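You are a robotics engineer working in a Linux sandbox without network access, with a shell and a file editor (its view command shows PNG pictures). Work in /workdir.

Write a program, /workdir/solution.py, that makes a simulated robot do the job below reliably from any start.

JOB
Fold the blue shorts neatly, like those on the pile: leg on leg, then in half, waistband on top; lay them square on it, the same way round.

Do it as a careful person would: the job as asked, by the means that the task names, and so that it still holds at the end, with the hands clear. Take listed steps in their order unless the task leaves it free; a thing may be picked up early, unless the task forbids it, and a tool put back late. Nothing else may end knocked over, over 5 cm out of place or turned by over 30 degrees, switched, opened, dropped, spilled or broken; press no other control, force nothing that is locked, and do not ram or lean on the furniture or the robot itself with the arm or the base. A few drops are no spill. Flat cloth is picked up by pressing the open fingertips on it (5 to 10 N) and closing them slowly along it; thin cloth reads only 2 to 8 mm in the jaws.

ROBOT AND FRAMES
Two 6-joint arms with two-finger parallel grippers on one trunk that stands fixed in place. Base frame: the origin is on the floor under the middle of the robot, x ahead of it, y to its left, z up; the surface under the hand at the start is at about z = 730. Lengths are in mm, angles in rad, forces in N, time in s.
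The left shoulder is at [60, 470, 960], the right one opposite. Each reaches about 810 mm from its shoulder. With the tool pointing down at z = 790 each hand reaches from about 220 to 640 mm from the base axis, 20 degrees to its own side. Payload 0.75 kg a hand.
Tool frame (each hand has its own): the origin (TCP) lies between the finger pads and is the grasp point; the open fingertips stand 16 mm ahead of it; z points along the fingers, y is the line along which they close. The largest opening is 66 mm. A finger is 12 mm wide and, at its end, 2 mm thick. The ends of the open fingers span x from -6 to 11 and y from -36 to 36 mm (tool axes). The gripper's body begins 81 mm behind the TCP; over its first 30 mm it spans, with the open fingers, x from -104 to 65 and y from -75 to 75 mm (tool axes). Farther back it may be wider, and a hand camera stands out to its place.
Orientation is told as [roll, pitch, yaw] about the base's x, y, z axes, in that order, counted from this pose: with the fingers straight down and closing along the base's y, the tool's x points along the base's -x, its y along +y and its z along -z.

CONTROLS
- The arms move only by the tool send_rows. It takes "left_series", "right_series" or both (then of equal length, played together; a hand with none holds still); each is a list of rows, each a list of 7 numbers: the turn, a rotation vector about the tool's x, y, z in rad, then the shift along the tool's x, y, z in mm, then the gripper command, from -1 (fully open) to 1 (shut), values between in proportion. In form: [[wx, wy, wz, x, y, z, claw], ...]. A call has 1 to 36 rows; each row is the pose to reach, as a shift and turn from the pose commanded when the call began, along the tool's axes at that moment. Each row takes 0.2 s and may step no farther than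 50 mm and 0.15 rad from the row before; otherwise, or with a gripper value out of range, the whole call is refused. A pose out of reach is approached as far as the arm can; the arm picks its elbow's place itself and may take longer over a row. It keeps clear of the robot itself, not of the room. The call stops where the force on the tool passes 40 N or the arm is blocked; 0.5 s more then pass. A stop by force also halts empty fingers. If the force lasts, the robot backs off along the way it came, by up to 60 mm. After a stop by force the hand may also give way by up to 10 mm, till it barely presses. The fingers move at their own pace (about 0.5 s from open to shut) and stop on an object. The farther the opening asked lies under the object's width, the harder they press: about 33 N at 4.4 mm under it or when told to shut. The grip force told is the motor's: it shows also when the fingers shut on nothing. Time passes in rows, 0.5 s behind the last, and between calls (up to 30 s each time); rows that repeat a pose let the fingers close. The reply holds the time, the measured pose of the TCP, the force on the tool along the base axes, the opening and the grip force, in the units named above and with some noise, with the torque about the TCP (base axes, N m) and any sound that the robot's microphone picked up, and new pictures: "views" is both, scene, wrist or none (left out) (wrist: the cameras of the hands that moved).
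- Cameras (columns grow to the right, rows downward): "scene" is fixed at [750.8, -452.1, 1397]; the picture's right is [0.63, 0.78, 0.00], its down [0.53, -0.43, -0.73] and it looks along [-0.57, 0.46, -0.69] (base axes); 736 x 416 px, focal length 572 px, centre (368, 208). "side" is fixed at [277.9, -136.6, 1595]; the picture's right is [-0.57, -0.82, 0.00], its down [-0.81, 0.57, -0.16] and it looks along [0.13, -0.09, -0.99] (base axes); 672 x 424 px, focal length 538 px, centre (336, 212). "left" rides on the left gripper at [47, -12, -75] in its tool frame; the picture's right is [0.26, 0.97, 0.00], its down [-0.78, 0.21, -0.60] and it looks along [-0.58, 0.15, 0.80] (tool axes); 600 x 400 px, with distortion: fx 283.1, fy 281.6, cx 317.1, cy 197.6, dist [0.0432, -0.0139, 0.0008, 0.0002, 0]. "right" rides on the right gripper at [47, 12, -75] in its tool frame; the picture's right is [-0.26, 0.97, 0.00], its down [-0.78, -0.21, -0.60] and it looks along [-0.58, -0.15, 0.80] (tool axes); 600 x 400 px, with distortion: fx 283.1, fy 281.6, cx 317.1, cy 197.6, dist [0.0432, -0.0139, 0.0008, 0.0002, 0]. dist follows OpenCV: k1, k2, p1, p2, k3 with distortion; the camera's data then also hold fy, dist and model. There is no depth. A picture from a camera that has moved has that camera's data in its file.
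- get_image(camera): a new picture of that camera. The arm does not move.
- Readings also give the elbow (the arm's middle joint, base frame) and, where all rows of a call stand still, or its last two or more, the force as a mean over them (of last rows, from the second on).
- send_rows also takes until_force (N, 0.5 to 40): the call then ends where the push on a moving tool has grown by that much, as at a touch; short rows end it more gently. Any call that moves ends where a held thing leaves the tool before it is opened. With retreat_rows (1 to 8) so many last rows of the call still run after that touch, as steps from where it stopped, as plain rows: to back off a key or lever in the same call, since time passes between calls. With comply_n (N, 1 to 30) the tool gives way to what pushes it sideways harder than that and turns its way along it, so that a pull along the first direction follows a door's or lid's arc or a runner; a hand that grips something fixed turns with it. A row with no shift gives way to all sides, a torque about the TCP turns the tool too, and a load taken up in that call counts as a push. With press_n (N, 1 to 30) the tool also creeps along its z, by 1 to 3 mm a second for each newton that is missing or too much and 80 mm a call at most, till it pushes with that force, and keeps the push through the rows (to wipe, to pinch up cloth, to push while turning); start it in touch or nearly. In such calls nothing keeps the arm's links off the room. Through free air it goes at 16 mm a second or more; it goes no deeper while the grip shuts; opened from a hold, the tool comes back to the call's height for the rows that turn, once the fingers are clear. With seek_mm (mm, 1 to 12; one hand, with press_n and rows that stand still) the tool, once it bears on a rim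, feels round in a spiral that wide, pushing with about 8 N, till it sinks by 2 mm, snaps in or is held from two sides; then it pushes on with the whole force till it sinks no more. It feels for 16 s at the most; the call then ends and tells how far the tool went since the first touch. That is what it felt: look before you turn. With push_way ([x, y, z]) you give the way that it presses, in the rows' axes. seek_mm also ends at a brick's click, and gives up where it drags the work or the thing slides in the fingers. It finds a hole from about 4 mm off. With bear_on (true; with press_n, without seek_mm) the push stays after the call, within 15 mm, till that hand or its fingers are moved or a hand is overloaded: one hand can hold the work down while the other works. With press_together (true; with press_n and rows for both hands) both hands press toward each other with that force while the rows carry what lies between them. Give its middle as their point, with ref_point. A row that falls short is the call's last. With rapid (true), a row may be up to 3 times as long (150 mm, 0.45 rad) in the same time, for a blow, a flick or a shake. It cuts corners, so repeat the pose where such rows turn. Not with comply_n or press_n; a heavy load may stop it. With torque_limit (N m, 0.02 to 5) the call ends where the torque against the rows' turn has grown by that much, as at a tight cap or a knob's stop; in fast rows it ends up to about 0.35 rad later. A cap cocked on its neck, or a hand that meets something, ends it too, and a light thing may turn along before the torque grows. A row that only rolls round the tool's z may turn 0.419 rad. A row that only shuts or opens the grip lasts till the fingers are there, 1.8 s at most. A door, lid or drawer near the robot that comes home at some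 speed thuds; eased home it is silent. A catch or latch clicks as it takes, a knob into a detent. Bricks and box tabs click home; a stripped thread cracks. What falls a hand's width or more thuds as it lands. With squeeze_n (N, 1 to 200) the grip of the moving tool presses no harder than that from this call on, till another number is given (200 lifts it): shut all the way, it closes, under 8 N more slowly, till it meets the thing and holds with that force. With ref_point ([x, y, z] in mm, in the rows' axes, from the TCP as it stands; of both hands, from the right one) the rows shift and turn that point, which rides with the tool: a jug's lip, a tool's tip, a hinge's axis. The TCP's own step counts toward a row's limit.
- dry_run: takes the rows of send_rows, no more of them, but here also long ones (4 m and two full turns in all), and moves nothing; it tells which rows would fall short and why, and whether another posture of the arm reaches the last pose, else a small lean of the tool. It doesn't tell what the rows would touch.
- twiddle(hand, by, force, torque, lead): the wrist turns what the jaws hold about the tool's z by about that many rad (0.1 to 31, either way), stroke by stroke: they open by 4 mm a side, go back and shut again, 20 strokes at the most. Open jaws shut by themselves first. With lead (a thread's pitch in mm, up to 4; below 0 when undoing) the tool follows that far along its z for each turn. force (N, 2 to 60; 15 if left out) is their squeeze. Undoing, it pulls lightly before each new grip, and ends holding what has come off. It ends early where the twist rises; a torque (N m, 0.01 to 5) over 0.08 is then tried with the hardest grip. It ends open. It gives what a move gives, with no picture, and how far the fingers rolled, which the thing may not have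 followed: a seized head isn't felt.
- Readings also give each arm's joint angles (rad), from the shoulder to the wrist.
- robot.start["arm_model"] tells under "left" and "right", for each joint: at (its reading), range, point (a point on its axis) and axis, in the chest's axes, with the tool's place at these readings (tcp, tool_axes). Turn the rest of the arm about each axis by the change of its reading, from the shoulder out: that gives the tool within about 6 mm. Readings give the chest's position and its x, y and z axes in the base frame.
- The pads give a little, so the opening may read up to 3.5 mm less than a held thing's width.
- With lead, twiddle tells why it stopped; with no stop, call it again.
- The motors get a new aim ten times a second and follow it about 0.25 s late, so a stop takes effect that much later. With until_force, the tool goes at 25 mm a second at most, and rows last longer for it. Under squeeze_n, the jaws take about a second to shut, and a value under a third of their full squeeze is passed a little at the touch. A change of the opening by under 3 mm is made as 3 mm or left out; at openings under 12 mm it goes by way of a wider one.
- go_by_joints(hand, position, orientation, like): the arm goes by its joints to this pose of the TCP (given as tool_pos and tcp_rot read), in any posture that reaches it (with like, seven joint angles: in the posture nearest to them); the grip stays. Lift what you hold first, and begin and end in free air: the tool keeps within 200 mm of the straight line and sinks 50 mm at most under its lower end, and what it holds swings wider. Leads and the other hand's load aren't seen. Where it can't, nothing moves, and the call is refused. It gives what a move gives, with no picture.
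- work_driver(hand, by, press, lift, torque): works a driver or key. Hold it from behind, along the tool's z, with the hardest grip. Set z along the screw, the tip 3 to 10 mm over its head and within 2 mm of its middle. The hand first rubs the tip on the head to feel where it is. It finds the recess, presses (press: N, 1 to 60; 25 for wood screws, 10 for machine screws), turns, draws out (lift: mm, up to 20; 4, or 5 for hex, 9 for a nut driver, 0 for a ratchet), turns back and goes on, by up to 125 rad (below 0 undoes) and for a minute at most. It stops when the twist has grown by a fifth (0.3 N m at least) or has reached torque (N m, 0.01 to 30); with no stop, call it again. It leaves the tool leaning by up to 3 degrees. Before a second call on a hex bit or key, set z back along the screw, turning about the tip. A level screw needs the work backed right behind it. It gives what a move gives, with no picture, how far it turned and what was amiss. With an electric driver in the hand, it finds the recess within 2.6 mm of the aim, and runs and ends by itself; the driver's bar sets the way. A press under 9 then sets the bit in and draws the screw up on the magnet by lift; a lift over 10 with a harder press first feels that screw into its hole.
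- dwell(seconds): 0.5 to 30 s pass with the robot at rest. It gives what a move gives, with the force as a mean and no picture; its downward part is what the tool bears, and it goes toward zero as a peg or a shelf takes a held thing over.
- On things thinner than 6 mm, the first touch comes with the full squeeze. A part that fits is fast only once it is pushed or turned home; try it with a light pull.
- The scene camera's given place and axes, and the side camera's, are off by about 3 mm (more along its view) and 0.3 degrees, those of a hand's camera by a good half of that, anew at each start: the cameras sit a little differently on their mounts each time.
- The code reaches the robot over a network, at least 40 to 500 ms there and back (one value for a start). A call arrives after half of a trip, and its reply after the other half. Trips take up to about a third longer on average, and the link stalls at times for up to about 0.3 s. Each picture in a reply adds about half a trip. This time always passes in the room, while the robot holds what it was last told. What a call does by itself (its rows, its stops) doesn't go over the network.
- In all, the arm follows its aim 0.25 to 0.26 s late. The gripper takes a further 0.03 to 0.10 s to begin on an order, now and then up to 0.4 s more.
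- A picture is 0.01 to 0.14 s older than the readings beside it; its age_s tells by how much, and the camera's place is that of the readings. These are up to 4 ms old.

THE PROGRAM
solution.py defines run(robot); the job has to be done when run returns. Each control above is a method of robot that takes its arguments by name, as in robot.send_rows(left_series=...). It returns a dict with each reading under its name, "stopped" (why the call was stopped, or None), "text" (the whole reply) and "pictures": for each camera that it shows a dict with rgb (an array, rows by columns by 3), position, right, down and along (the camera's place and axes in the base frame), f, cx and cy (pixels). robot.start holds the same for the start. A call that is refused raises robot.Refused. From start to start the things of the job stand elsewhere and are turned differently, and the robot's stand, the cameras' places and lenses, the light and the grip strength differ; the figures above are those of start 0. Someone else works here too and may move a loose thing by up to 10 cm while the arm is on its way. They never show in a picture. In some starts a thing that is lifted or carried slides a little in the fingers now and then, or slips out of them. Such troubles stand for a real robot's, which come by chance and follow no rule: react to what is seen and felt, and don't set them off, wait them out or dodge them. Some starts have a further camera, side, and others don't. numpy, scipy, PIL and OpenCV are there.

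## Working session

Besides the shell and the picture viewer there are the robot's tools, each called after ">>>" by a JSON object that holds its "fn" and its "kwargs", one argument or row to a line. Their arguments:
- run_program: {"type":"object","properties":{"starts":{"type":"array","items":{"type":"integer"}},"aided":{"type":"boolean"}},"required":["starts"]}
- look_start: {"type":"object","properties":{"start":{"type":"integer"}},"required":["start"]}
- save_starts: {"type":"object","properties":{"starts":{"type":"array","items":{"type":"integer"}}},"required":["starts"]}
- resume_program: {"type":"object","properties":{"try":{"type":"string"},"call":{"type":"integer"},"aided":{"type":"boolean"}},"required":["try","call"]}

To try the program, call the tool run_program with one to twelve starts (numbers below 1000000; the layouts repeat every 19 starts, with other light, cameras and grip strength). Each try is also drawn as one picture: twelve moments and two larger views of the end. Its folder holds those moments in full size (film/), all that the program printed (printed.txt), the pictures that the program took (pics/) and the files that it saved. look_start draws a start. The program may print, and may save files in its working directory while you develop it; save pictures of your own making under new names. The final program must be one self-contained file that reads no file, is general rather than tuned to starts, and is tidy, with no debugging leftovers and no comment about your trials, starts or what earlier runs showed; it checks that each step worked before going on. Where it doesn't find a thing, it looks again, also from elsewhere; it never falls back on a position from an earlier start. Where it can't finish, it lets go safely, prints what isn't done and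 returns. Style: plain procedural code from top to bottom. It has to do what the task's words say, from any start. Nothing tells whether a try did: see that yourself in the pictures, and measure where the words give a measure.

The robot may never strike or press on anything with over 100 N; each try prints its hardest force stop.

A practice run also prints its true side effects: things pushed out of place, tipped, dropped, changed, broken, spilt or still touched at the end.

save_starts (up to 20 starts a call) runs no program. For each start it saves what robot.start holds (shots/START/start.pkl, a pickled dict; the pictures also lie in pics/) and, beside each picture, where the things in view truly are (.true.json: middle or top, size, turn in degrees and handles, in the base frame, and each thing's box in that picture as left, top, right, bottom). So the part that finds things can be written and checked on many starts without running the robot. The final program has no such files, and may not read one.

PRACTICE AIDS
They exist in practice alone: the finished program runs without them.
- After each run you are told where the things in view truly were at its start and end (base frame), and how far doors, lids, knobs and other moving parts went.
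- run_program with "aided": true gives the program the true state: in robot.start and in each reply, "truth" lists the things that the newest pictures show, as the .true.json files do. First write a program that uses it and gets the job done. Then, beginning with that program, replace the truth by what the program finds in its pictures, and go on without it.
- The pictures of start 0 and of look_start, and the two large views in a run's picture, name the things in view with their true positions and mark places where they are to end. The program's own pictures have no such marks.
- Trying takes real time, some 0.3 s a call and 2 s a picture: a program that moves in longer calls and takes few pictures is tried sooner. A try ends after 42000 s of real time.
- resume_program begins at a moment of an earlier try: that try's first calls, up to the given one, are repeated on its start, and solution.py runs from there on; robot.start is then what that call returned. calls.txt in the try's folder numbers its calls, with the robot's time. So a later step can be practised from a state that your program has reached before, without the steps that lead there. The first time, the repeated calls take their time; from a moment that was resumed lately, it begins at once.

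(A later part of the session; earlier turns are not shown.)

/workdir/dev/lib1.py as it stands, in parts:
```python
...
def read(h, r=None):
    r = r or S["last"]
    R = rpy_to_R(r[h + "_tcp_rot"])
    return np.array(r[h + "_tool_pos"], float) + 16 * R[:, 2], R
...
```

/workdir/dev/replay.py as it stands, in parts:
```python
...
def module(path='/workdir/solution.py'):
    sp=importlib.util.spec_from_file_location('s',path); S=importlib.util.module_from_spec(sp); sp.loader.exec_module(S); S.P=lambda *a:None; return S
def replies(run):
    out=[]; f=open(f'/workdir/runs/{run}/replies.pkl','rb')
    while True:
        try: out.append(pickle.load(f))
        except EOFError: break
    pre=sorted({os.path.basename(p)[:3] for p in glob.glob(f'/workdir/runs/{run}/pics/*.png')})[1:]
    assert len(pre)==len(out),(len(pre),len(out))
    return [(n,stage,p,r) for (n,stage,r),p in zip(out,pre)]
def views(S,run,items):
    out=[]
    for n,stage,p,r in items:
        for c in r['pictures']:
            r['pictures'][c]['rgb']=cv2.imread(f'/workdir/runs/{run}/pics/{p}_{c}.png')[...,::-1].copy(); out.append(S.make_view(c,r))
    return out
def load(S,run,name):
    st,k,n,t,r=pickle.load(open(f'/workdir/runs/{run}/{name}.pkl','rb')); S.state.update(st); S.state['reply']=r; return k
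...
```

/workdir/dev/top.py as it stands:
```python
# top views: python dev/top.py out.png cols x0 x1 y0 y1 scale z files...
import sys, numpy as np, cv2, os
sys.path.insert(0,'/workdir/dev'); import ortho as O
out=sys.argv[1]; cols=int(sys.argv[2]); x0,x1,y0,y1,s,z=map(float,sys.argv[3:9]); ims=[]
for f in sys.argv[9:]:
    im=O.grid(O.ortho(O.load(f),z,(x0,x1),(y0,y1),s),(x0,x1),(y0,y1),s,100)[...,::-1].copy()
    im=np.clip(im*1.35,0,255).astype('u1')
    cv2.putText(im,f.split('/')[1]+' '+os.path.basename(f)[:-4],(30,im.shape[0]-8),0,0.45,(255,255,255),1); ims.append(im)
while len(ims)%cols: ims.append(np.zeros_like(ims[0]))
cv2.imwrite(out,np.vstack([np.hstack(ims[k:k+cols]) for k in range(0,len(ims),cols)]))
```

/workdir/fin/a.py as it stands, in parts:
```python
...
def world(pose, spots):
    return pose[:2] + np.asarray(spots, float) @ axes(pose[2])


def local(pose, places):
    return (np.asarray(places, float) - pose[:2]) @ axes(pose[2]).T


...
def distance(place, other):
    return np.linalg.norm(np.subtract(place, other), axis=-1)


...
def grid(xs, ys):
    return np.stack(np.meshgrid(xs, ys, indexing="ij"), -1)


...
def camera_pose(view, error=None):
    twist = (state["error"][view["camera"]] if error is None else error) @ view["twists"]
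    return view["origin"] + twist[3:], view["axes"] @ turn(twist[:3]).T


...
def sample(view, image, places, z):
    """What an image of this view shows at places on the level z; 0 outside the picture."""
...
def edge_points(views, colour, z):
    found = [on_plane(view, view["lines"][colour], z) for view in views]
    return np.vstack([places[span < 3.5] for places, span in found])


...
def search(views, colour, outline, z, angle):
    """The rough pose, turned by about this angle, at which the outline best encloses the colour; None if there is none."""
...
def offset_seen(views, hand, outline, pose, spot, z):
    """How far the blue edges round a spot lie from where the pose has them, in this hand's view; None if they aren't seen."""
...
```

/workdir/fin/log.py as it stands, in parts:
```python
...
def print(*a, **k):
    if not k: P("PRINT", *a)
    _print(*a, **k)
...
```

View /workdir/pics/s.png

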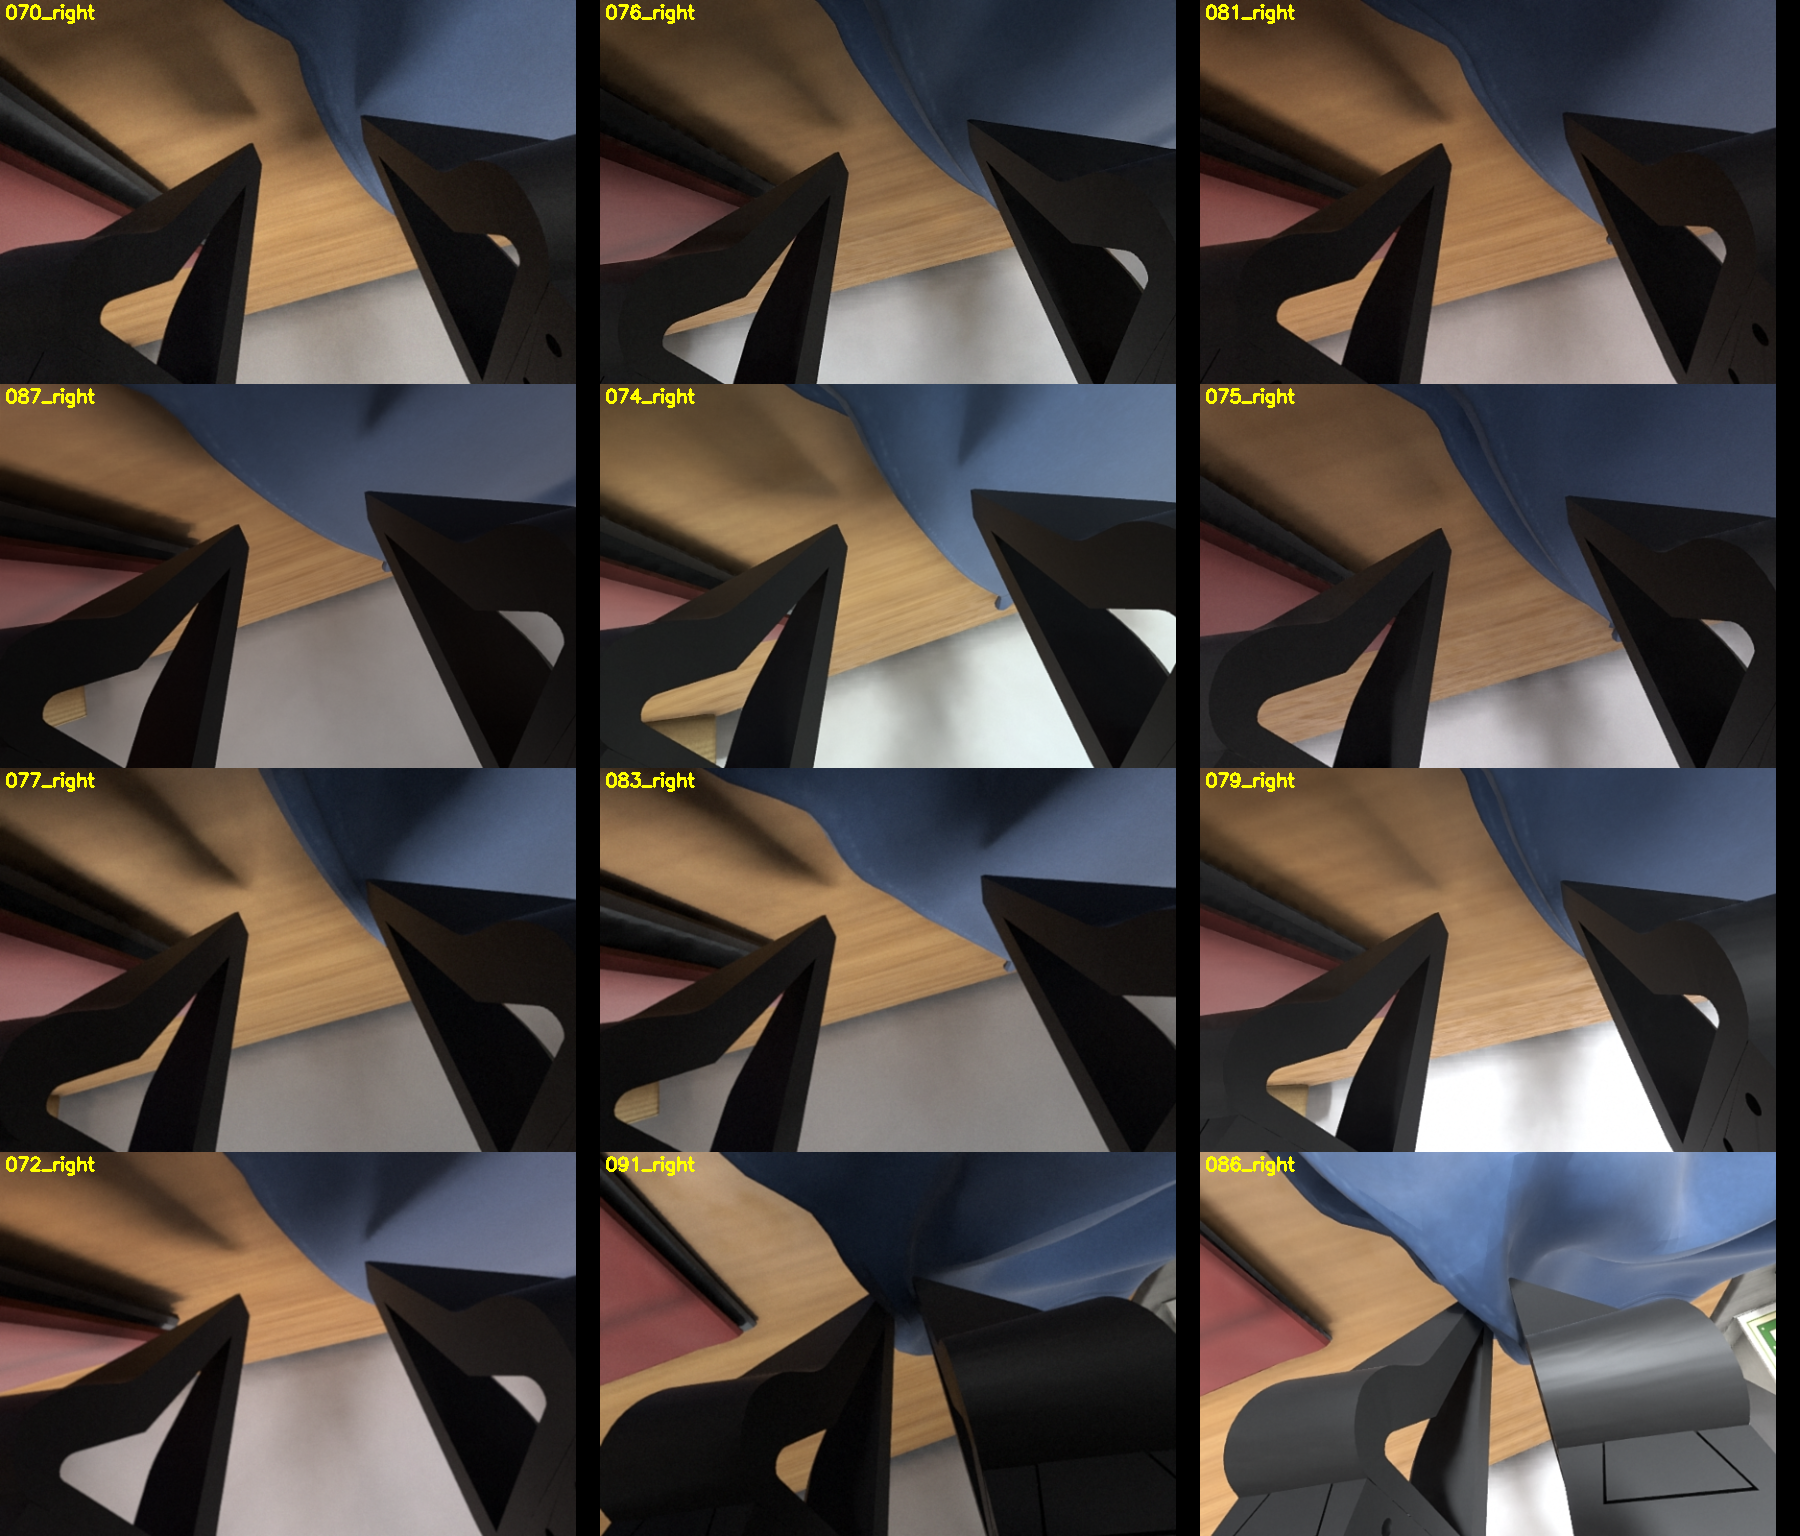

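```bash
cd /workdir; cat > dev/t_pinch.py <<'EOF'
import sys,re,glob,os,ast,numpy as np
for d in sorted(glob.glob('/workdir/runs/0*_start*')):
    r=int(os.path.basename(d)[:3])
    if r<int(sys.argv[1]) or not os.path.exists(d+'/log.txt'): continue
    L=open(d+'/log.txt').read().split('\n')
    cur=None; ev=[]; off=None
    for l in L:
        m=re.search(r'T blue shorts (\[\[.*\]\])',l)
        if m:
            cur=np.array(ast.literal_eval(m.group(1)))
            if ev: ev[-1][2]=cur
        if l.startswith('offset right'): off=l[13:]
        if re.match(r'\[\d+\]',l): ev.append([l,off,cur])
    for i,(l,off,c) in enumerate(ev):
        if 'shut<pinch<lift_fold' in l:
            b=ev[i-1][2]
            def rr(l):
                m=re.search(r'\| r \[([^\]]*)\].*tilt=(\d+) roll=(\S+) Fz=(\S+) w=(\S+)',l); return m
            m=rr(l); t=rr(ev[i-1][0])
            s=f"{os.path.basename(d):13s} out(lower) hem {b[0,1]-b[1,1]:3d} waist {b[3,1]-b[2,1]:3d} off {off:14s} tipy-edge {int(t.group(1).split()[1])-(b[1,1]*.51+b[2,1]*.49):4.0f} tilt {m.group(2)} roll {m.group(3)} w {m.group(5):7s} shut dx {(c-b)[:2,0]}"
            for j in (1,2):
                if i+j<len(ev) and re.search(r'\] lift_fold_line',ev[i+j][0]):
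                    q=rr(ev[i+j][0]); s+=f" | z {q.group(1).split()[2]} w {q.group(5):7s} dx {(ev[i+j][2]-c)[:2,0]} dy {(ev[i+j][2]-c)[:2,1]}"
            print(s)
EOF
python dev/t_pinch.py 25
```

```text
025_start1    out(lower) hem  -4 waist   5 off [5.9 4.9]      tipy-edge   -3 tilt 43 roll 5.9 w 7.5/30  shut dx [15 10] | z 839 w 6.8/26  dx [70 51] dy [1 5]
025_start12   out(lower) hem   3 waist   0 off [-2.2  4.3]    tipy-edge   -3 tilt 40 roll 6.0 w 8.4/32  shut dx [17 14] | z 843 w 6.8/27  dx [87 71] dy [-2 -2]
025_start13   out(lower) hem  -5 waist  -1 off [-1.  10.9]    tipy-edge    4 tilt 33 roll 6.0 w 9.2/33  shut dx [13  9] | z 848 w 9.1/33  dx [82 70] dy [-7 -7]
025_start16   out(lower) hem   0 waist   2 off [-9.4 13.1]    tipy-edge   -3 tilt 30 roll 5.9 w 8.9/12  shut dx [18 15] | z 840 w 8.6/12  dx [53 51] dy [3 7]
025_start7    out(lower) hem  14 waist   9 off [-2.8  1. ]    tipy-edge    2 tilt 34 roll 6.1 w 7.6/20  shut dx [16 18] | z 837 w 6.2/15  dx [55 52] dy [-1  0]
025_start9    out(lower) hem   0 waist   0 off [-2.3 15.2]    tipy-edge    1 tilt 29 roll 6.2 w 7.8/5   shut dx [9 9] | z 845 w 2.4/24  dx [35  0] dy [14 30]
026_start0    out(lower) hem   8 waist   0 off [-7.7  7.7]    tipy-edge    1 tilt 36 roll 5.4 w 7.6/20  shut dx [13 11] | z 755 w 6.5/17  dx [7 2] dy [-6 -4] | z 838 w 6.5/17  dx [57 51] dy [-4 -2]
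026_start12   out(lower) hem   9 waist   3 off [-6.2  4.7]    tipy-edge    4 tilt 47 roll 6.1 w 8.6/21  shut dx [17 16] | z 782 w 8.4/20  dx [33 15] dy [-6 -2] | z 842 w 8.4/21  dx [76 57] dy [-5  0]
026_start2    out(lower) hem   1 waist  11 off [-2.2 -1. ]    tipy-edge   -9 tilt 34 roll 9.1 w 6.4/20  shut dx [10  9] | z 765 w 6.3/20  dx [ 0 -1] dy [-1 -1] | z 843 w 6.3/20  dx [61 57] dy [-1 -1]
026_start5    out(lower) hem  -4 waist  -5 off [2.1 7.6]      tipy-edge   -3 tilt 39 roll 5.8 w 7.0/22  shut dx [10  9] | z 772 w 6.8/21  dx [16  9] dy [-7 -3] | z 843 w 6.8/21  dx [69 61] dy [-18 -14]
026_start7    out(lower) hem  -2 waist  -7 off [0.2 8.2]      tipy-edge    2 tilt 35 roll 6.1 w 8.5/13  shut dx [20 19] | z 765 w 8.3/12  dx [6 5] dy [-1  1] | z 838 w 8.1/11  dx [55 52] dy [1 4]
026_start9    out(lower) hem   6 waist   1 off [-2.3 15.5]    tipy-edge    6 tilt 36 roll 6.0 w 9.8/24  shut dx [12  9] | z 766 w 8.9/21  dx [13  5] dy [-4 -1] | z 847 w 8.9/21  dx [70 62] dy [-1  0]
027_start10   out(lower) hem  -2 waist   2 off [-6.7 15.7]    tipy-edge   -0 tilt 35 roll 6.1 w 7.7/17  shut dx [19 13] | z 761 w 6.7/14  dx [4 2] dy [-2 -1] | z 842 w 6.7/14  dx [55 50] dy [8 8]
027_start11   out(lower) hem -10 waist  -3 off [ 4.2 11.6]    tipy-edge    1 tilt 38 roll 6.4 w 8.6/31  shut dx [15 15] | z 766 w 7.4/26  dx [19 14] dy [-7 -6] | z 839 w 7.4/27  dx [69 63] dy [-7 -8]
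027_start17   out(lower) hem  -6 waist  -2 off [-5.3 10.5]    tipy-edge   -4 tilt 39 roll 5.9 w 8.7/28  shut dx [12  8] | z 768 w 8.7/28  dx [14  4] dy [-5 -1] | z 844 w 8.7/28  dx [72 57] dy [-7 -3]
027_start18   out(lower) hem   1 waist   6 off [-6.2  3.3]    tipy-edge    1 tilt 47 roll 5.7 w 7.3/20  shut dx [12 11] | z 773 w 6.9/20  dx [18 11] dy [-10  -4] | z 843 w 6.9/20  dx [71 64] dy [-11  -4]
027_start2    out(lower) hem  13 waist   2 off [-5.4 -0.2]    tipy-edge   -6 tilt 34 roll 9.6 w 3.1/33  shut dx [14 13] | z 766 w 2.9/33  dx [ 1 -2] dy [-2 -1] | z 751 w 2.9/33  dx [6 3] dy [-3  0]
027_start2    out(lower) hem  19 waist   8 off [-1.3  8.1]    tipy-edge   15 tilt 45 roll 10.0 w 6.7/22  shut dx [4 5] | z 765 w 6.6/21  dx [3 2] dy [-5  0] | z 844 w 6.4/22  dx [62 59] dy [-10  -6]
027_start5    out(lower) hem   1 waist   0 off [ 2.5 13.9]    tipy-edge    1 tilt 40 roll 6.1 w 8.0/20  shut dx [13 11] | z 763 w 7.8/20  dx [5 0] dy [-3  0] | z 840 w 7.8/20  dx [56 51] dy [2 5]
030_start193  out(lower) hem  -1 waist  -3 off [-7.   3.7]    tipy-edge    0 tilt 43 roll 5.8 w 8.5/16  shut dx [19 18] | z 779 w 8.2/14  dx [15 10] dy [-5  0] | z 838 w 8.2/14  dx [53 50] dy [4 8]
030_start194  out(lower) hem   0 waist  -3 off [-3.   8.2]    tipy-edge    2 tilt 46 roll 5.7 w 8.7/31  shut dx [9 6] | z 773 w 8.6/30  dx [19  0] dy [-6  0] | z 838 w 8.6/30  dx [64 43] dy [-7 -1]
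030_start196  out(lower) hem  -5 waist  -3 off [-4.2 12.2]    tipy-edge    2 tilt 35 roll 6.2 w 6.8/28  shut dx [14  8] | z 757 w 6.6/27  dx [10  2] dy [-4 -1] | z 840 w 6.6/27  dx [74 65] dy [-15 -13]
030_start198  out(lower) hem   3 waist   0 off [-4.6 11. ]    tipy-edge    5 tilt 34 roll 6.1 w 6.8/21  shut dx [16 13] | z 764 w 6.8/20  dx [7 6] dy [-5 -2] | z 847 w 6.8/21  dx [58 57] dy [4 6]
030_start204  out(lower) hem  -1 waist  -7 off [-2.  10.2]    tipy-edge    2 tilt 31 roll 5.6 w 3.5/10  shut dx [11  8] | z 766 w 2.7/7   dx [12 -1] dy [-4  0] | z 751 w 2.7/8   dx [14 -4] dy [-1  3]
030_start204  out(lower) hem  -5 waist  -4 off [-2.1 -1. ]    tipy-edge   -1 tilt 47 roll 5.5 w 7.0/16  shut dx [20 20] | z 790 w 7.0/15  dx [44 29] dy [-3 -5] | z 842 w 7.0/15  dx [87 68] dy [-8 -8]
030_start205  out(lower) hem   7 waist   7 off [-4.7  2.8]    tipy-edge   -0 tilt 44 roll 5.7 w 6.5/19  shut dx [11 11] | z 785 w 6.5/18  dx [18 16] dy [-8 -4] | z 839 w 6.5/18  dx [52 48] dy [3 7]
035_start190  out(lower) hem   2 waist   0 off [-5.2  8.6]    tipy-edge    1 tilt 42 roll 5.9 w 3.9/10  shut dx [17 17] | z 762 w 3.6/9   dx [6 1] dy [-5 -2] | z 747 w 3.6/9   dx [12  6] dy [-6 -2]
035_start190  out(lower) hem   2 waist   3 off [11.7 10.9]    tipy-edge   12 tilt 35 roll 9.6 w 6.7/15  shut dx [11 10] | z 757 w 4.2/30  dx [ 4 -2] dy [0 0] | z 740 w 4.2/30  dx [7 0] dy [-1  0]
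035_start190  out(lower) hem   1 waist   4 off [34.7 19.8]    tipy-edge   22 tilt 48 roll 9.9 w 6.7/20  shut dx [ 9 11]
035_start191  out(lower) hem -10 waist  -1 off [1.1 5.8]      tipy-edge   -9 tilt 48 roll 6.0 w 8.3/20  shut dx [15  9] | z 774 w 8.2/20  dx [17 10] dy [-6 -4] | z 838 w 8.2/20  dx [66 61] dy [-10  -9]
035_start192  out(lower) hem   5 waist   2 off [-5.3  3.8]    tipy-edge   -4 tilt 47 roll 6.1 w 8.5/20  shut dx [10 10] | z 781 w 7.8/19  dx [19 11] dy [-6 -4] | z 844 w 7.8/18  dx [65 54] dy [-7 -5]
035_start195  out(lower) hem  -3 waist   7 off [ 7.7 12. ]    tipy-edge    3 tilt 44 roll 6.0 w 8.6/19  shut dx [16 11] | z 764 w 7.6/15  dx [11  6] dy [-5 -2] | z 841 w 7.6/15  dx [65 59] dy [-11  -9]
035_start197  out(lower) hem  -3 waist  -1 off [4.5 3. ]      tipy-edge   -1 tilt 46 roll 6.2 w 7.3/14  shut dx [15 14] | z 785 w 7.0/13  dx [19 19] dy [-8 -6] | z 838 w 7.0/13  dx [54 53] dy [-3 -2]
035_start199  out(lower) hem  -3 waist -15 off [-0.7 18. ]    tipy-edge    2 tilt 37 roll 6.2 w 4.2/33  shut dx [18 15] | z 762 w 3.9/34  dx [17 12] dy [-7 -4] | z 737 w 3.9/33  dx [13  8] dy [-7 -5]
035_start199  out(lower) hem  -4 waist -13 off [ 8.2 13.8]    tipy-edge    7 tilt 39 roll 9.2 w 6.9/16  shut dx [10 10] | z 763 w 6.7/15  dx [7 5] dy [-2 -1] | z 847 w 6.7/15  dx [69 67] dy [-11 -10]
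035_start200  out(lower) hem   0 waist  -1 off [-9.3 10.4]    tipy-edge    2 tilt 44 roll 6.2 w 7.0/26  shut dx [16 12] | z 780 w 6.6/26  dx [27 16] dy [-5 -3] | z 847 w 6.6/26  dx [73 61] dy [-2  0]
035_start201  out(lower) hem  -2 waist   0 off [-1.5  5. ]    tipy-edge    0 tilt 43 roll 6.1 w 6.3/22  shut dx [14 13] | z 770 w 6.3/21  dx [14 11] dy [-11  -7] | z 836 w 6.3/21  dx [61 55] dy [-12 -10]
035_start202  out(lower) hem   6 waist   7 off [-4.4  8.4]    tipy-edge    4 tilt 35 roll 5.9 w 8.4/23  shut dx [12 10] | z 769 w 8.1/22  dx [11  5] dy [-4 -1] | z 843 w 8.1/21  dx [61 54] dy [0 4]
035_start203  out(lower) hem  11 waist   3 off [-7.8  5.2]    tipy-edge    4 tilt 30 roll 6.3 w 4.2/33  shut dx [14 14] | z 770 w 4.0/33  dx [18 14] dy [-9 -4] | z 751 w 4.0/33  dx [21 15] dy [-9 -3]
035_start203  out(lower) hem   8 waist   5 off [11.4 15.2]    tipy-edge   17 tilt 33 roll 5.8 w 7.8/19  shut dx [13 14]
035_start203  out(lower) hem   6 waist   5 off [20.3 -8.8]    tipy-edge    1 tilt 49 roll 4.9 w 4.5/33  shut dx [7 6] | z 791 w 4.0/33  dx [47 29] dy [-5 -2] | z 758 w 4.0/33  dx [44 24] dy [-6 -2]
035_start206  out(lower) hem  -7 waist  -7 off [-0.4 -3.1]    tipy-edge  -12 tilt 41 roll 5.2 w 8.9/25  shut dx [10  2] | z 790 w 8.6/25  dx [23 -1] dy [-2  0] | z 845 w 8.6/25  dx [52  3] dy [ 5 23]
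035_start207  out(lower) hem   2 waist   6 off [-6.9  3.7]    tipy-edge   -2 tilt 36 roll 9.8 w 9.3/32  shut dx [14 11] | z 780 w 9.0/30  dx [24 17] dy [-5 -3] | z 840 w 9.0/31  dx [64 57] dy [-2  0]
```

```bash
cd /workdir; cat > dev/t_off.py <<'EOF'
import sys; sys.path.insert(0,'/workdir/dev'); import replay as R, numpy as np, cv2, os
S=R.module()
tiles=[]
for arg in sys.argv[1:]:
    run,call=arg.split(':'); k=R.load(S,run,'fetched'); halved=k['halved']
    it=[x for x in R.replies(run) if x[0]==int(call)]
    vs=R.views(S,run,it); v=[v for v in vs if v['camera']=='right'][0]
    pts=S.edge_points([v],'blue',735.); sp=S.local(halved,pts)
    spot=np.array([231.,-282])
    print(run,len(pts),(S.distance(sp,spot)<100).sum(),(S.distance(sp,spot)<61).sum(),S.offset_seen(vs,'right',S.HALVED,halved,spot,735.), 'cam',S.local(halved,S.camera_pose(v)[0][:2]),S.camera_pose(v)[0][2])
    im=it[0][3]['pictures']['right']['rgb']
    U=np.arange(130,330,0.4); N=np.arange(-200,-360,-0.4)
    g=S.grid(U,N).transpose(1,0,2)
    top=np.dstack([S.sample(v,im[...,c],S.world(halved,g),733.) for c in (2,1,0)]).astype('u1').copy()
    f=lambda p:np.round(np.c_[(p[:,0]-130)/0.4,(-200-p[:,1])/0.4]).astype(np.int32)
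    cv2.polylines(top,[f(S.HALVED)],True,(0,255,0),1)
    for p in f(sp): cv2.circle(top,tuple(int(a) for a in p),1,(0,0,255),-1)
    cv2.circle(top,tuple(int(a) for a in f(spot[None])[0]),4,(0,255,255),1)
    cv2.putText(top,arg,(5,18),0,0.6,(0,255,255),2)
    tiles.append(top)
while len(tiles)%3: tiles.append(np.zeros_like(tiles[0]))
cv2.imwrite('/workdir/pics/s.png',np.vstack([np.hstack(tiles[k:k+3]) for k in range(0,len(tiles),3)]))
EOF
python dev/t_off.py 035_start206:62 035_start206:67 035_start190:68 035_start199:60 035_start203:61 030_start204:63 035_start202:62 035_start191:60 027_start2:62
```

```text
035_start206 185 185 132 None cam [ 140.8 -273.9] 802.3110240029722
035_start206 277 226 202 [-0.2 -0.7] cam [ 137.6 -267.5] 794.2696990396817
035_start190 229 191 172 [-5.2  8.6] cam [ 135.  -252.7] 798.0447419666137
035_start199 248 157 147 [-0.7 18. ] cam [ 135.1 -267.5] 809.601736850346
035_start203 261 198 184 [-7.8  5.2] cam [ 141.7 -268.9] 817.339869402343
030_start204 289 238 195 [-2.  10.2] cam [ 137.3 -266.2] 811.2044961501163
035_start202 299 299 280 [-4.4  8.4] cam [ 145.6 -270.8] 804.8251049753438
035_start191 310 293 259 [1.1 5.8] cam [ 137.4 -264.9] 787.302434086848
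027_start2 386 361 317 [-5.4 -0.2] cam [ 148.9 -273.3] 803.5460041452028
```

View /workdir/pics/s.png

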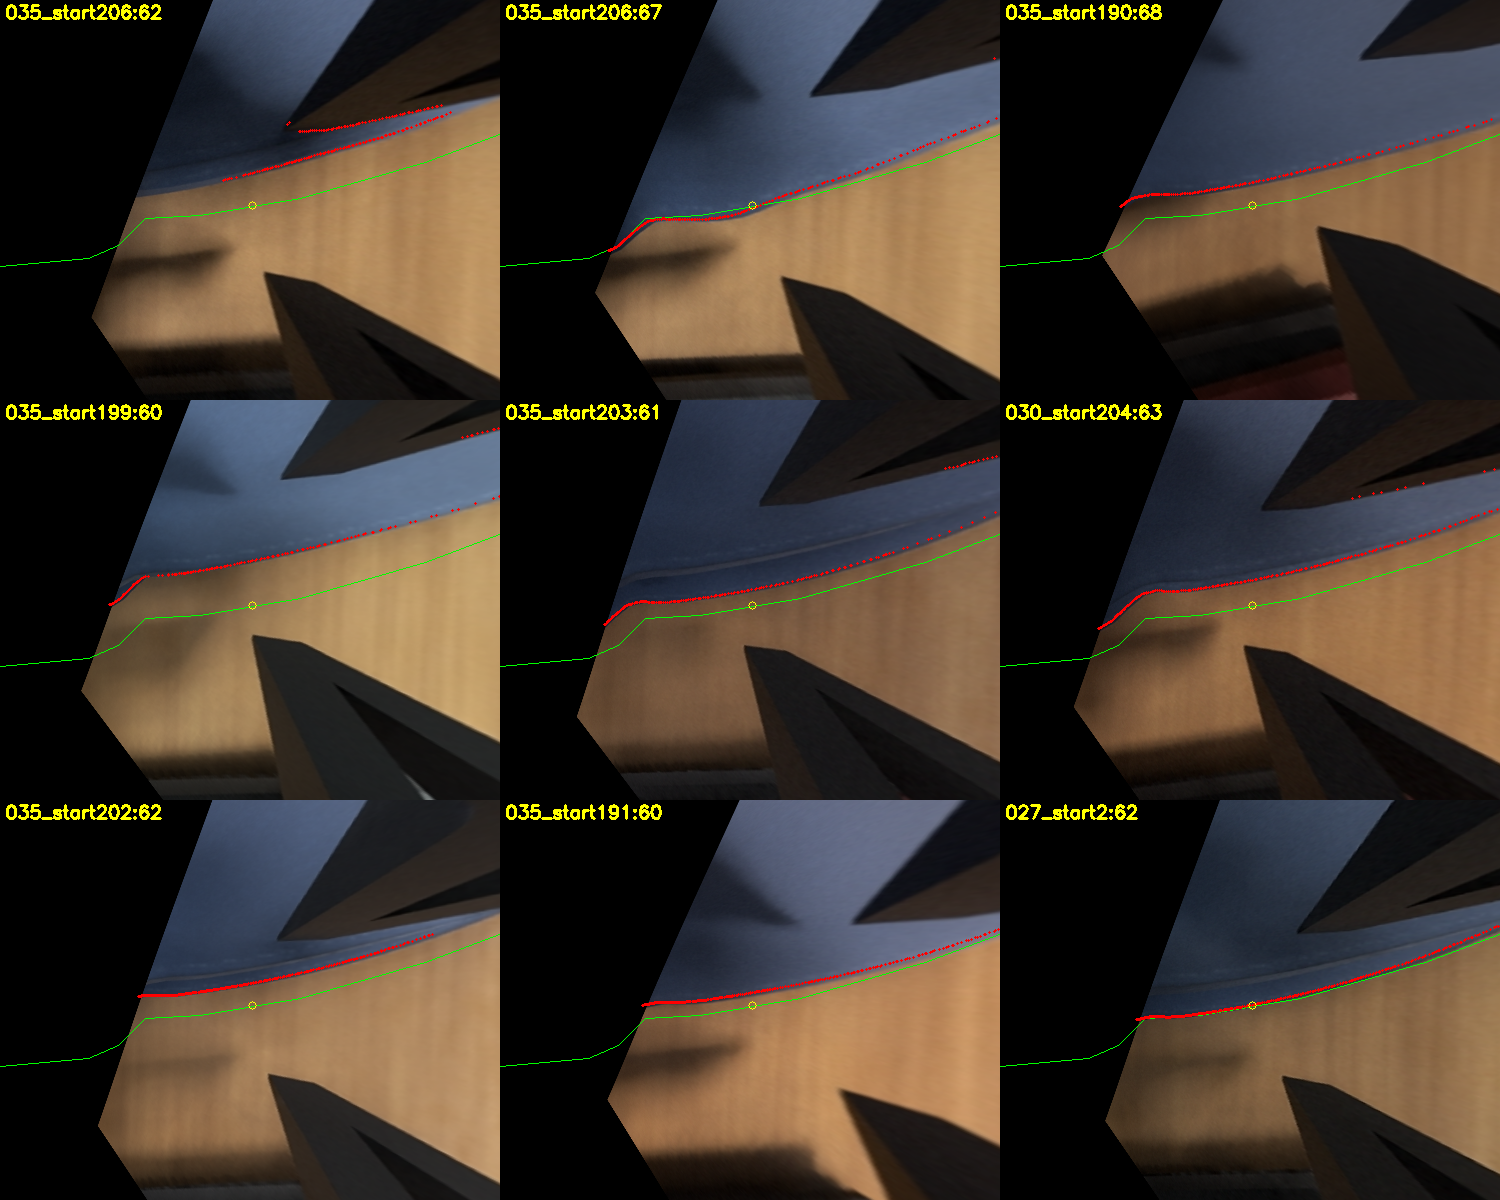

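```bash
cd /workdir; cat > dev/t_push.py <<'EOF'
import sys,re,glob,os,ast,numpy as np
for d in sorted(glob.glob('/workdir/runs/0*_start*')):
    r=int(os.path.basename(d)[:3])
    if r<int(sys.argv[1]) or not os.path.exists(d+'/log.txt'): continue
    L=open(d+'/log.txt').read().split('\n'); T={}; zs=[]; s=os.path.basename(d); 
    for l in L:
        m=re.search(r'T folded (red|grey) +(\[.*\]) (\S+)',l)
        if m: T[m.group(1)]=np.array(ast.literal_eval(m.group(2)))[:2]
        m=re.search(r'push_along.*\| r \[([^\]]*)\] d=\[([^\]]*)\].*Fz=(\S+)',l)
        if m: zs.append(m.group(1).split()[2]+('!' if abs(float(m.group(3)))>7 else ''))
        if l.startswith('STROKE'):
            s+=f" | s{l.split()[2]} {'>'.join(zs[:-1])} {(T['red']-T['grey']).astype(int) if len(T)==2 else ''}"; zs=[]
    if '|' in s: print(s)
EOF
python dev/t_push.py 25; for k in 207 202 199 192 191; do echo == $k; sed -n '/KEEP laid/,/return_pile t/p' runs/035_start$k/log.txt | grep -v "^KEEP\|T blue" | cut -c1-250; done
```

```text
026_start0 | s-1 755>743>729 [14 -6] | s-1 746>743>742>732 [4 6] | s1 747>748>738 [12 -6] | s1 752>747>741 [ 9 -4]
026_start12 | s-1 752>746>734 [10 -4] | s-1 747>734 [5 7] | s1 750>749>744>731 [4 3] | s1 743>744>737 [8 9]
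026_start2 | s-1 755>747>733 [5 4] | s-1 748>739 [6 5] | s1 746>742>738>739 [8 5] | s1 752>742 [ 9 -1]
026_start5 | s-1 747>736 [6 5] | s-1 751>743 [7 6] | s1 753>747>735 [8 9] | s1 745>735 [8 8]
026_start7 | s-1 747>746>734 [4 0] | s-1 747>736 [5 6] | s1 753>746>737 [5 5] | s1 745>735 [ 4 -2]
026_start9 | s-1 753>745>736 [5 3] | s-1 746>744>737 [7 7] | s1 747>745>740! [6 4] | s1 744>744>733 [7 7]
027_start10 | s-1 754>746>734 [7 4] | s-1 746>740 [8 8] | s1 745>747>735 [4 9] | s1 748>745>732 [1 5]
027_start11 | s-1 749>735 [10 -3] | s-1 751>740 [7 8] | s1 746>746>737 [5 1] | s1 749>745>732 [5 5]
027_start17 | s-1 751>746>735 [5 2] | s-1 747>741 [7 7] | s1 743>737>739 [7 8] | s1 747>745>734 [8 5]
027_start18 | s-1 752>745>733 [6 3] | s-1 748>740 [7 7] | s1 744>747>739>738 [9 3] | s1 748>735 [ 6 -5]
027_start2 | s-1 753>745>733 [5 3] | s-1 747>744>732 [8 7] | s1 746>747>743>735 [9 8] | s1 748>743>734 [9 9]
027_start5 | s-1 748>745>737 [6 4] | s-1 744>739 [7 7] | s1 747>741 [8 6] | s1 749>746>745>735 [9 5]
030_start193 | s-1 749>746>733 [5 4] | s-1 749>740 [7 7] | s1 739>738>731 [9 5] | s1 747>733 [9 7]
030_start194 | s-1 751>746>735 [8 6] | s-1 747>743! [8 9] | s1 739>744>738>733 [11  5] | s1 746>734 [8 9]
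030_start196 | s-1 750>747>735 [8 5] | s-1 745>745>735 [8 7] | s1 735>738>739 [10  1] | s1 746>738 [9 8]
030_start198 | s-1 748>746>735 [7 5] | s-1 748>741 [8 8] | s1 737>732>736>738 [9 5] | s1 754>747>736 [7 5]
030_start204 | s-1 752>746>735 [8 0] | s-1 746>744>735 [5 5] | s1 735>744>742>732 [5 6] | s1 743>744>739 [11  6]
030_start205 | s-1 754>749>733 [5 3] | s-1 747>747>738! [7 6] | s1 743>744>737 [9 6] | s1 748>742>733 [8 8]
035_start190 | s-1 746>736>737>736 [13 -6] | s-1 755>746>731 [6 0] | s1 730>729>730>739>747 [ 20 -46] | s1 764>749>745 [ 15 -96]
035_start191 | s-1 748>747>737 [9 6] | s-1 750>746 [ 8 12] | s1 735>732>737>740 [ 7 -2] | s1 756>748>738 [10  3]
035_start192 | s-1 755>745>734 [7 5] | s-1 744>734 [8 7] | s1 741>729>733>736>750 [  9 -28] | s1 764>749>745>743! [ 10 -24]
035_start195 | s-1 748>745>734 [6 4] | s-1 746>735 [7 6] | s1 739>739>732 [9 9] | s1 747>744>732 [9 9]
035_start197 | s-1 750>743>733 [5 1] | s-1 747>734 [7 5] | s1 738>740>733 [8 6] | s1 749>745>732 [ 6 -2]
035_start199 | s-1 747>745>735 [5 2] | s-1 745>735 [8 6] | s1 736>738>740! [8 6] | s1 742>742>732 [8 7]
035_start200 | s-1 755>745>733 [7 6] | s-1 745>744>735 [8 6] | s1 736>742>743>737 [9 7] | s1 747>736 [7 3]
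035_start201 | s-1 750>744>733 [7 1] | s-1 745>733 [7 7] | s1 738>741>733 [7 5] | s1 747>744>733 [7 6]
035_start202 | s-1 757>746>735 [13 -3] | s-1 744>735 [7 7] | s1 742>731>737>739 [5 3] | s1 757>745>739 [8 7]
035_start203 | s-1 749>744>735 [6 3] | s-1 748>736 [7 6] | s1 754>745>742 [8 1] | s1 752>746>735 [ 5 -8]
035_start206 | s-1 750>737 [6 1] | s-1 753>747>731 [7 7] | s1 745>743>735 [6 1] | s1 742>744>740 [7 1]
035_start207 | s-1 752>746>736 [5 3] | s-1 747>740 [6 5] | s1 741>741>741 [7 2] | s1 749>742>733 [8 1]
== 207
[75] shoot<look<measure<spread_to_w t=165.1 real=2808 | l [ 388   63 1025] d=[ -8  -2 -20] tilt=11 roll=5.5 Fz=-4.5 w=65.9/0 | r [ 282 -262 1075] d=[-4  1 -5] tilt=15 roll=-9.8 Fz=-4.0 w=65.3/0
[76] shoot<look<measure<spread_to_w t=167.0 real=2813 | r [ 401 -263 1075] d=[-5  0 -5] tilt=1 roll=-0.2 Fz=-1.5 w=65.3/0
BENEATH [ 0.3 -2.1  0. ]
OVER [('near', 2), ('far', 11), ('left', -3), ('right', -19)]
SEEN PACKET [244.6 -68.1   4.6] corners [[185.0, -294.0], [213.0, -281.0], [267.0, -204.0], [271.0, -198.0]]
NECK [[284. -11.]]
[79] hover<slide<spread_to_width t=170.6 real=2829 | l [447 -90 796] d=[-1  6  1] tilt=32 roll=-0.6 Fz=2.1 w=19.8/0 | r [ 420 -320  798] d=[-1  0  3] tilt=1 roll=0.4 Fz=3.1 w=19.5/0
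mismatch blue 0.002 slide
[80] settle<slide<spread_to_width t=172.5 real=2864 | l [448 -94 795] d=[0 2 0] tilt=32 roll=0.0 Fz=1.3 w=19.8/0
[81] touch<slide<spread_to_width t=174.4 real=2917 | l [452 -99 772] d=[ 4 -4  6] tilt=33 roll=0.1 Fz=8.2 w=19.8/0 | r [ 420 -320  769] d=[-1  0 -9] tilt=1 roll=0.4 Fz=3.5 w=19.5/0
[82] touch<slide<spread_to_width t=175.7 real=2988 | r [ 420 -320  765] d=[ -1   0 -13] tilt=0 roll=0.3 Fz=5.9 w=19.5/0
[83] slide<spread_to_width t=177.2 real=3055 | l [452 -93 772] d=[  0 -10   5] tilt=31 roll=-0.2 Fz=6.2 w=19.8/0 | r [ 418 -353  764] d=[ -1   8 -14] tilt=1 roll=1.0 Fz=8.3 w=20.2/3
[84] release<slide<spread_to_width t=179.0 real=3104 | l [447 -84 814] d=[ -5  -1 -28] tilt=27 roll=-0.2 Fz=-3.7 w=19.8/0 | r [ 410 -362  833] d=[ -9  -1 -11] tilt=2 roll=0.9 Fz=-4.5 w=19.5/0
[85] shoot<look<measure<spread_to_w t=181.5 real=3115 | l [ 391   54 1030] d=[ -5  -9 -15] tilt=11 roll=5.8 Fz=-5.4 w=65.9/0 | r [ 283 -263 1073] d=[-3  2 -7] tilt=16 roll=-10.4 Fz=-4.4 w=65.9/0
[86] shoot<look<measure<spread_to_w t=183.3 real=3122 | r [ 397 -267 1080] d=[-8 -2  0] tilt=2 roll=-0.4 Fz=-3.8 w=65.9/0
BENEATH [2.  0.2 0. ]
OVER [('near', 0), ('far', 8), ('left', -4), ('right', -19)]
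SEEN PACKET [246.6 -67.9   4.6] corners [[178.0, -298.0], [208.0, -283.0], [267.0, -205.0], [274.0, -195.0]]
NECK [[284.  -9.]]
[89] hover<slide<spread_to_width t=186.9 real=3137 | l [450 -95 799] d=[0 0 4] tilt=32 roll=0.0 Fz=2.0 w=20.2/0 | r [ 420 -321  801] d=[-3 -2  6] tilt=1 roll=0.4 Fz=2.5 w=20.2/0
mismatch blue 0.007 slide
[90] settle<slide<spread_to_width t=188.9 real=3142 | r [ 425 -320  798] d=[2 0 3] tilt=0 roll=-0.1 Fz=3.2 w=20.2/0
[91] touch<slide<spread_to_width t=190.8 real=3182 | l [ 454 -100  772] d=[ 5 -5  6] tilt=33 roll=0.0 Fz=8.5 w=20.2/0 | r [ 425 -320  769] d=[ 2  0 -9] tilt=0 roll=-0.1 Fz=3.4 w=20.2/0
[92] touch<slide<spread_to_width t=192.1 real=3212 | r [ 426 -320  765] d=[  2   0 -13] tilt=0 roll=-0.2 Fz=7.6 w=19.8/0
[93] slide<spread_to_width t=194.1 real=3282 | l [455 -95 772] d=[  1 -13   5] tilt=31 roll=-0.1 Fz=5.7 w=20.5/1 | r [ 424 -353  764] d=[  3   7 -14] tilt=1 roll=0.4 Fz=6.0 w=18.6/2
[94] release<slide<spread_to_width t=195.8 real=3332 | l [450 -83 816] d=[ -4  -2 -26] tilt=27 roll=-0.2 Fz=-3.3 w=20.2/0 | r [ 414 -362  834] d=[ -7  -1 -10] tilt=2 roll=0.3 Fz=-4.2 w=21.1/0
[95] shoot<look<measure<spread_to_w t=198.3 real=3339 | l [ 394   49 1026] d=[ -4 -14 -19] tilt=11 roll=6.0 Fz=-3.8 w=65.9/0 | r [ 288 -262 1077] d=[ 1  2 -3] tilt=16 roll=-10.5 Fz=-4.1 w=65.9/0
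[96] shoot<look<measure<spread_to_w t=200.2 real=3343 | r [ 404 -263 1081] d=[-4  1  1] tilt=1 roll=-0.8 Fz=-2.7 w=65.9/0
BENEATH [ 0.4 -0.2  0. ]
OVER [('near', 0), ('far', 8), ('left', -2), ('right', -16)]
SEEN PACKET [246.9 -68.1   4.6] corners [[178.0, -299.0], [207.0, -283.0], [267.0, -204.0], [277.0, -190.0]]
NECK [[283.  -8.]]
[99] return_pile t=203.2 real=3350 | l [ 342  310 1041] d=[  2 -20   1] tilt=3 roll=0.8 Fz=1.9 w=65.9/0
== 202
[76] shoot<look<measure<spread_to_w t=163.3 real=2802 | l [ 404   55 1023] d=[ -3  -2 -22] tilt=10 roll=4.9 Fz=-4.6 w=65.8/0 | r [ 283 -271 1077] d=[-14  -1  -3] tilt=15 roll=-8.8 Fz=-3.4 w=65.2/0
[77] shoot<look<measure<spread_to_w t=165.1 real=2806 | r [ 403 -271 1076] d=[-13   0  -4] tilt=2 roll=0.3 Fz=-4.5 w=65.2/0
BENEATH [ 0.2 -1.4  0. ]
OVER [('near', 2), ('far', 7), ('left', -3), ('right', -15)]
SEEN PACKET [252.1 -78.3   5.9] corners [[187.0, -301.0], [224.0, -285.0], [273.0, -203.0], [279.0, -193.0]]
NECK [[280.  -7.]]
[80] hover<slide<spread_to_width t=168.2 real=2833 | l [445 -94 792] d=[-7  1 -3] tilt=31 roll=-0.5 Fz=1.6 w=19.6/0 | r [ 428 -330  797] d=[-7  0  2] tilt=1 roll=0.8 Fz=2.6 w=19.9/0
mismatch blue 0.002 slide
[81] settle<slide<spread_to_width t=170.1 real=2875 | l [449 -96 796] d=[-3 -1  1] tilt=33 roll=-0.0 Fz=0.9 w=19.6/0 | r [ 434 -332  797] d=[ 0 -2  2] tilt=0 roll=-0.1 Fz=3.4 w=19.9/0
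[82] touch<slide<spread_to_width t=171.9 real=2929 | l [ 453 -102  774] d=[ 1 -7  7] tilt=34 roll=-0.1 Fz=6.9 w=19.6/0 | r [ 435 -332  769] d=[ 0 -2 -9] tilt=0 roll=-0.2 Fz=4.2 w=19.9/0
[83] touch<slide<spread_to_width t=173.2 real=2967 | r [ 435 -332  767] d=[  0  -2 -11] tilt=0 roll=-0.2 Fz=7.9 w=19.6/0
[84] slide<spread_to_width t=174.6 real=3044 | l [453 -96 772] d=[ -2 -14   5] tilt=32 roll=-0.5 Fz=7.2 w=19.9/1 | r [ 435 -359  766] d=[  1   7 -12] tilt=0 roll=0.2 Fz=8.5 w=20.7/3
[85] release<slide<spread_to_width t=176.3 real=3102 | l [451 -84 814] d=[ -4  -1 -27] tilt=28 roll=-0.2 Fz=-3.7 w=19.6/0 | r [ 423 -370  835] d=[-11  -4 -11] tilt=3 roll=0.3 Fz=-4.4 w=19.9/0
[86] shoot<look<measure<spread_to_w t=178.7 real=3108 | l [ 409   46 1028] d=[  2 -10 -17] tilt=11 roll=5.9 Fz=-5.8 w=65.5/0 | r [ 289 -272 1073] d=[-8  0 -7] tilt=17 roll=-10.5 Fz=-4.0 w=66.1/0
[87] shoot<look<measure<spread_to_w t=180.5 real=3113 | r [ 406 -273 1080] d=[-10  -1   0] tilt=1 roll=-0.2 Fz=-3.3 w=66.1/0
BENEATH [ 0.8 -0.   0. ]
OVER [('near', 0), ('far', 7), ('left', -1), ('right', -13)]
SEEN PACKET [252.9 -78.3   5.9] corners [[186.0, -303.0], [222.0, -287.0], [273.0, -203.0], [279.0, -189.0]]
NECK [[279.  -6.]]
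[90] hover<slide<spread_to_width t=183.6 real=3123 | l [453 -98 802] d=[ 1 -3  7] tilt=33 roll=0.1 Fz=1.1 w=19.6/0 | r [ 435 -332  805] d=[-1  0 10] tilt=0 roll=0.0 Fz=2.8 w=19.9/0
mismatch blue 0.002 slide
[91] touch<slide<spread_to_width t=185.7 real=3165 | l [ 456 -103  773] d=[ 4 -8  7] tilt=33 roll=0.1 Fz=7.3 w=19.6/0 | r [ 435 -333  776] d=[-1 -1 -2] tilt=0 roll=-0.1 Fz=3.0 w=19.9/0
[92] touch<slide<spread_to_width t=186.9 real=3216 | r [ 435 -334  770] d=[-1 -2 -8] tilt=0 roll=-0.2 Fz=2.2 w=19.9/0
[93] touch<slide<spread_to_width t=188.2 real=3250 | r [ 436 -333  767] d=[  0  -1 -11] tilt=0 roll=-0.2 Fz=9.1 w=19.9/0
[94] slide<spread_to_width t=190.1 real=3316 | l [ 456 -100  773] d=[  1 -17   6] tilt=32 roll=-0.4 Fz=5.3 w=19.6/0 | r [ 435 -356  766] d=[  0  11 -12] tilt=1 roll=0.4 Fz=7.1 w=20.4/4
[95] release<slide<spread_to_width t=191.9 real=3369 | l [454 -89 816] d=[ -2  -5 -26] tilt=28 roll=-0.1 Fz=-3.3 w=19.6/0 | r [ 425 -370  835] d=[-11  -3 -11] tilt=2 roll=0.3 Fz=-4.3 w=19.0/0
[96] shoot<look<measure<spread_to_w t=194.3 real=3376 | l [ 414   42 1028] d=[  6 -14 -17] tilt=11 roll=5.9 Fz=-5.7 w=66.1/0 | r [ 289 -269 1076] d=[-8  3 -4] tilt=17 roll=-10.5 Fz=-4.4 w=66.1/0
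[97] shoot<look<measure<spread_to_w t=196.1 real=3380 | r [ 406 -273 1085] d=[-11  -1   5] tilt=1 roll=-0.5 Fz=-4.2 w=66.1/0
BENEATH [ 4.1 -0.2  0. ]
OVER [('near', 1), ('far', 3), ('left', -1), ('right', -13)]
SEEN PACKET [257.  -78.5   5.9] corners [[182.0, -303.0], [218.0, -284.0], [272.0, -201.0], [278.0, -186.0]]
NECK [[276.  -6.]]
[100] return_pile t=198.8 real=3387 | l [ 351  318 1041] d=[ 11 -12   1] tilt=1 roll=1.1 Fz=2.4 w=66.1/0
== 199
[84] shoot<look<measure<spread_to_w t=176.0 real=3039 | l [ 395   49 1020] d=[ -6  -6 -25] tilt=10 roll=5.1 Fz=-4.4 w=64.9/0 | r [ 282 -274 1071] d=[-9 -1 -9] tilt=15 roll=-9.4 Fz=-4.1 w=65.6/0
[85] shoot<look<measure<spread_to_w t=178.1 real=3045 | r [ 403 -275 1075] d=[-9 -1 -5] tilt=2 roll=-0.1 Fz=-3.2 w=65.6/0
BENEATH [-4.1  4.4  0. ]
OVER [('near', 8), ('far', 7), ('left', 0), ('right', -5)]
SEEN PACKET [244.4 -73.6   5.2] corners [[168.0, -312.0], [186.0, -301.0], [268.0, -195.0], [264.0, -207.0]]
NECK [[280. -14.]]
[88] return_pile t=180.8 real=3054 | l [ 338  325 1033] d=[-2 -5 -7] tilt=1 roll=0.6 Fz=1.8 w=64.9/0
== 192
[77] shoot<look<measure<spread_to_w t=204.6 real=3141 | l [ 380   61 1025] d=[ -5  -7 -20] tilt=9 roll=5.1 Fz=-3.4 w=66.0/0 | r [ 279 -262 1080] d=[-6 -2  0] tilt=16 roll=-9.9 Fz=-4.5 w=65.3/0
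[78] shoot<look<measure<spread_to_w t=207.1 real=3149 | r [ 389 -261 1080] d=[-6 -1  0] tilt=1 roll=-0.4 Fz=-1.0 w=65.3/0
BENEATH [ 3.5 -1.9  0. ]
OVER [('near', 6), ('far', 4), ('left', -4), ('right', -5)]
SEEN PACKET [236.9 -65.    4.7] corners [[182.0, -310.0], [215.0, -307.0], [271.0, -208.0], [270.0, -201.0]]
NECK [[281. -14.]]
[81] return_pile t=211.6 real=3164 | l [ 340  328 1036] d=[ 0 -2 -4] tilt=2 roll=0.9 Fz=1.4 w=66.0/0
== 191
[74] shoot<look<measure<spread_to_w t=155.8 real=2663 | l [ 383   51 1025] d=[ -1  -9 -20] tilt=10 roll=5.0 Fz=-3.7 w=65.4/0 | r [ 277 -273 1076] d=[-8 -5 -4] tilt=15 roll=-9.6 Fz=-3.9 w=65.9/0
[75] shoot<look<measure<spread_to_w t=157.6 real=2668 | r [ 384 -272 1075] d=[-11  -4  -5] tilt=1 roll=-0.7 Fz=-3.3 w=65.9/0
BENEATH [ 3.2 -1.8  0. ]
OVER [('near', -2), ('far', 10), ('left', -13), ('right', 2)]
SEEN PACKET [237.7 -71.7   4.1] corners [[180.0, -322.0], [204.0, -316.0], [279.0, -210.0], [278.0, -208.0]]
NECK [[288. -19.]]
[78] return_pile t=160.2 real=2676 | l [ 345  324 1038] d=[ 5 -6 -2] tilt=1 roll=0.8 Fz=2.6 w=65.4/0
```

```bash
cd /workdir; cat > dev/tops.sh <<'EOF'
#!/bin/bash
# top views of the laid packets of a run: dev/tops.sh 026 starts...
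r=$1; shift; fs=""
for k in "$@"; do
f=$(python - <<PY
import sys,glob; sys.path.insert(0,'/workdir/dev'); import replay as R
run='${r}_start$k'
rs=R.replies(run)
import pickle
n0=pickle.load(open(f'/workdir/runs/{run}/measured.pkl','rb'))[2]
c=[(p,cam) for n,stage,p,x in rs for cam in x['pictures'] if n<=n0 and cam in ('side','right') and n>n0-4]
side=[q for q in c if q[1]=='side']
p,cam=(side or c)[-1]
print(f'runs/{run}/pics/{p}_{cam}.png')
PY
); fs="$fs $f"; done
python dev/top.py pics/t.png 3 180 620 -450 30 0.9 775 $fs
EOF
dev/tops.sh 035 191 192 195 197 199 200 201 202 207
```

```text
(no output)
```

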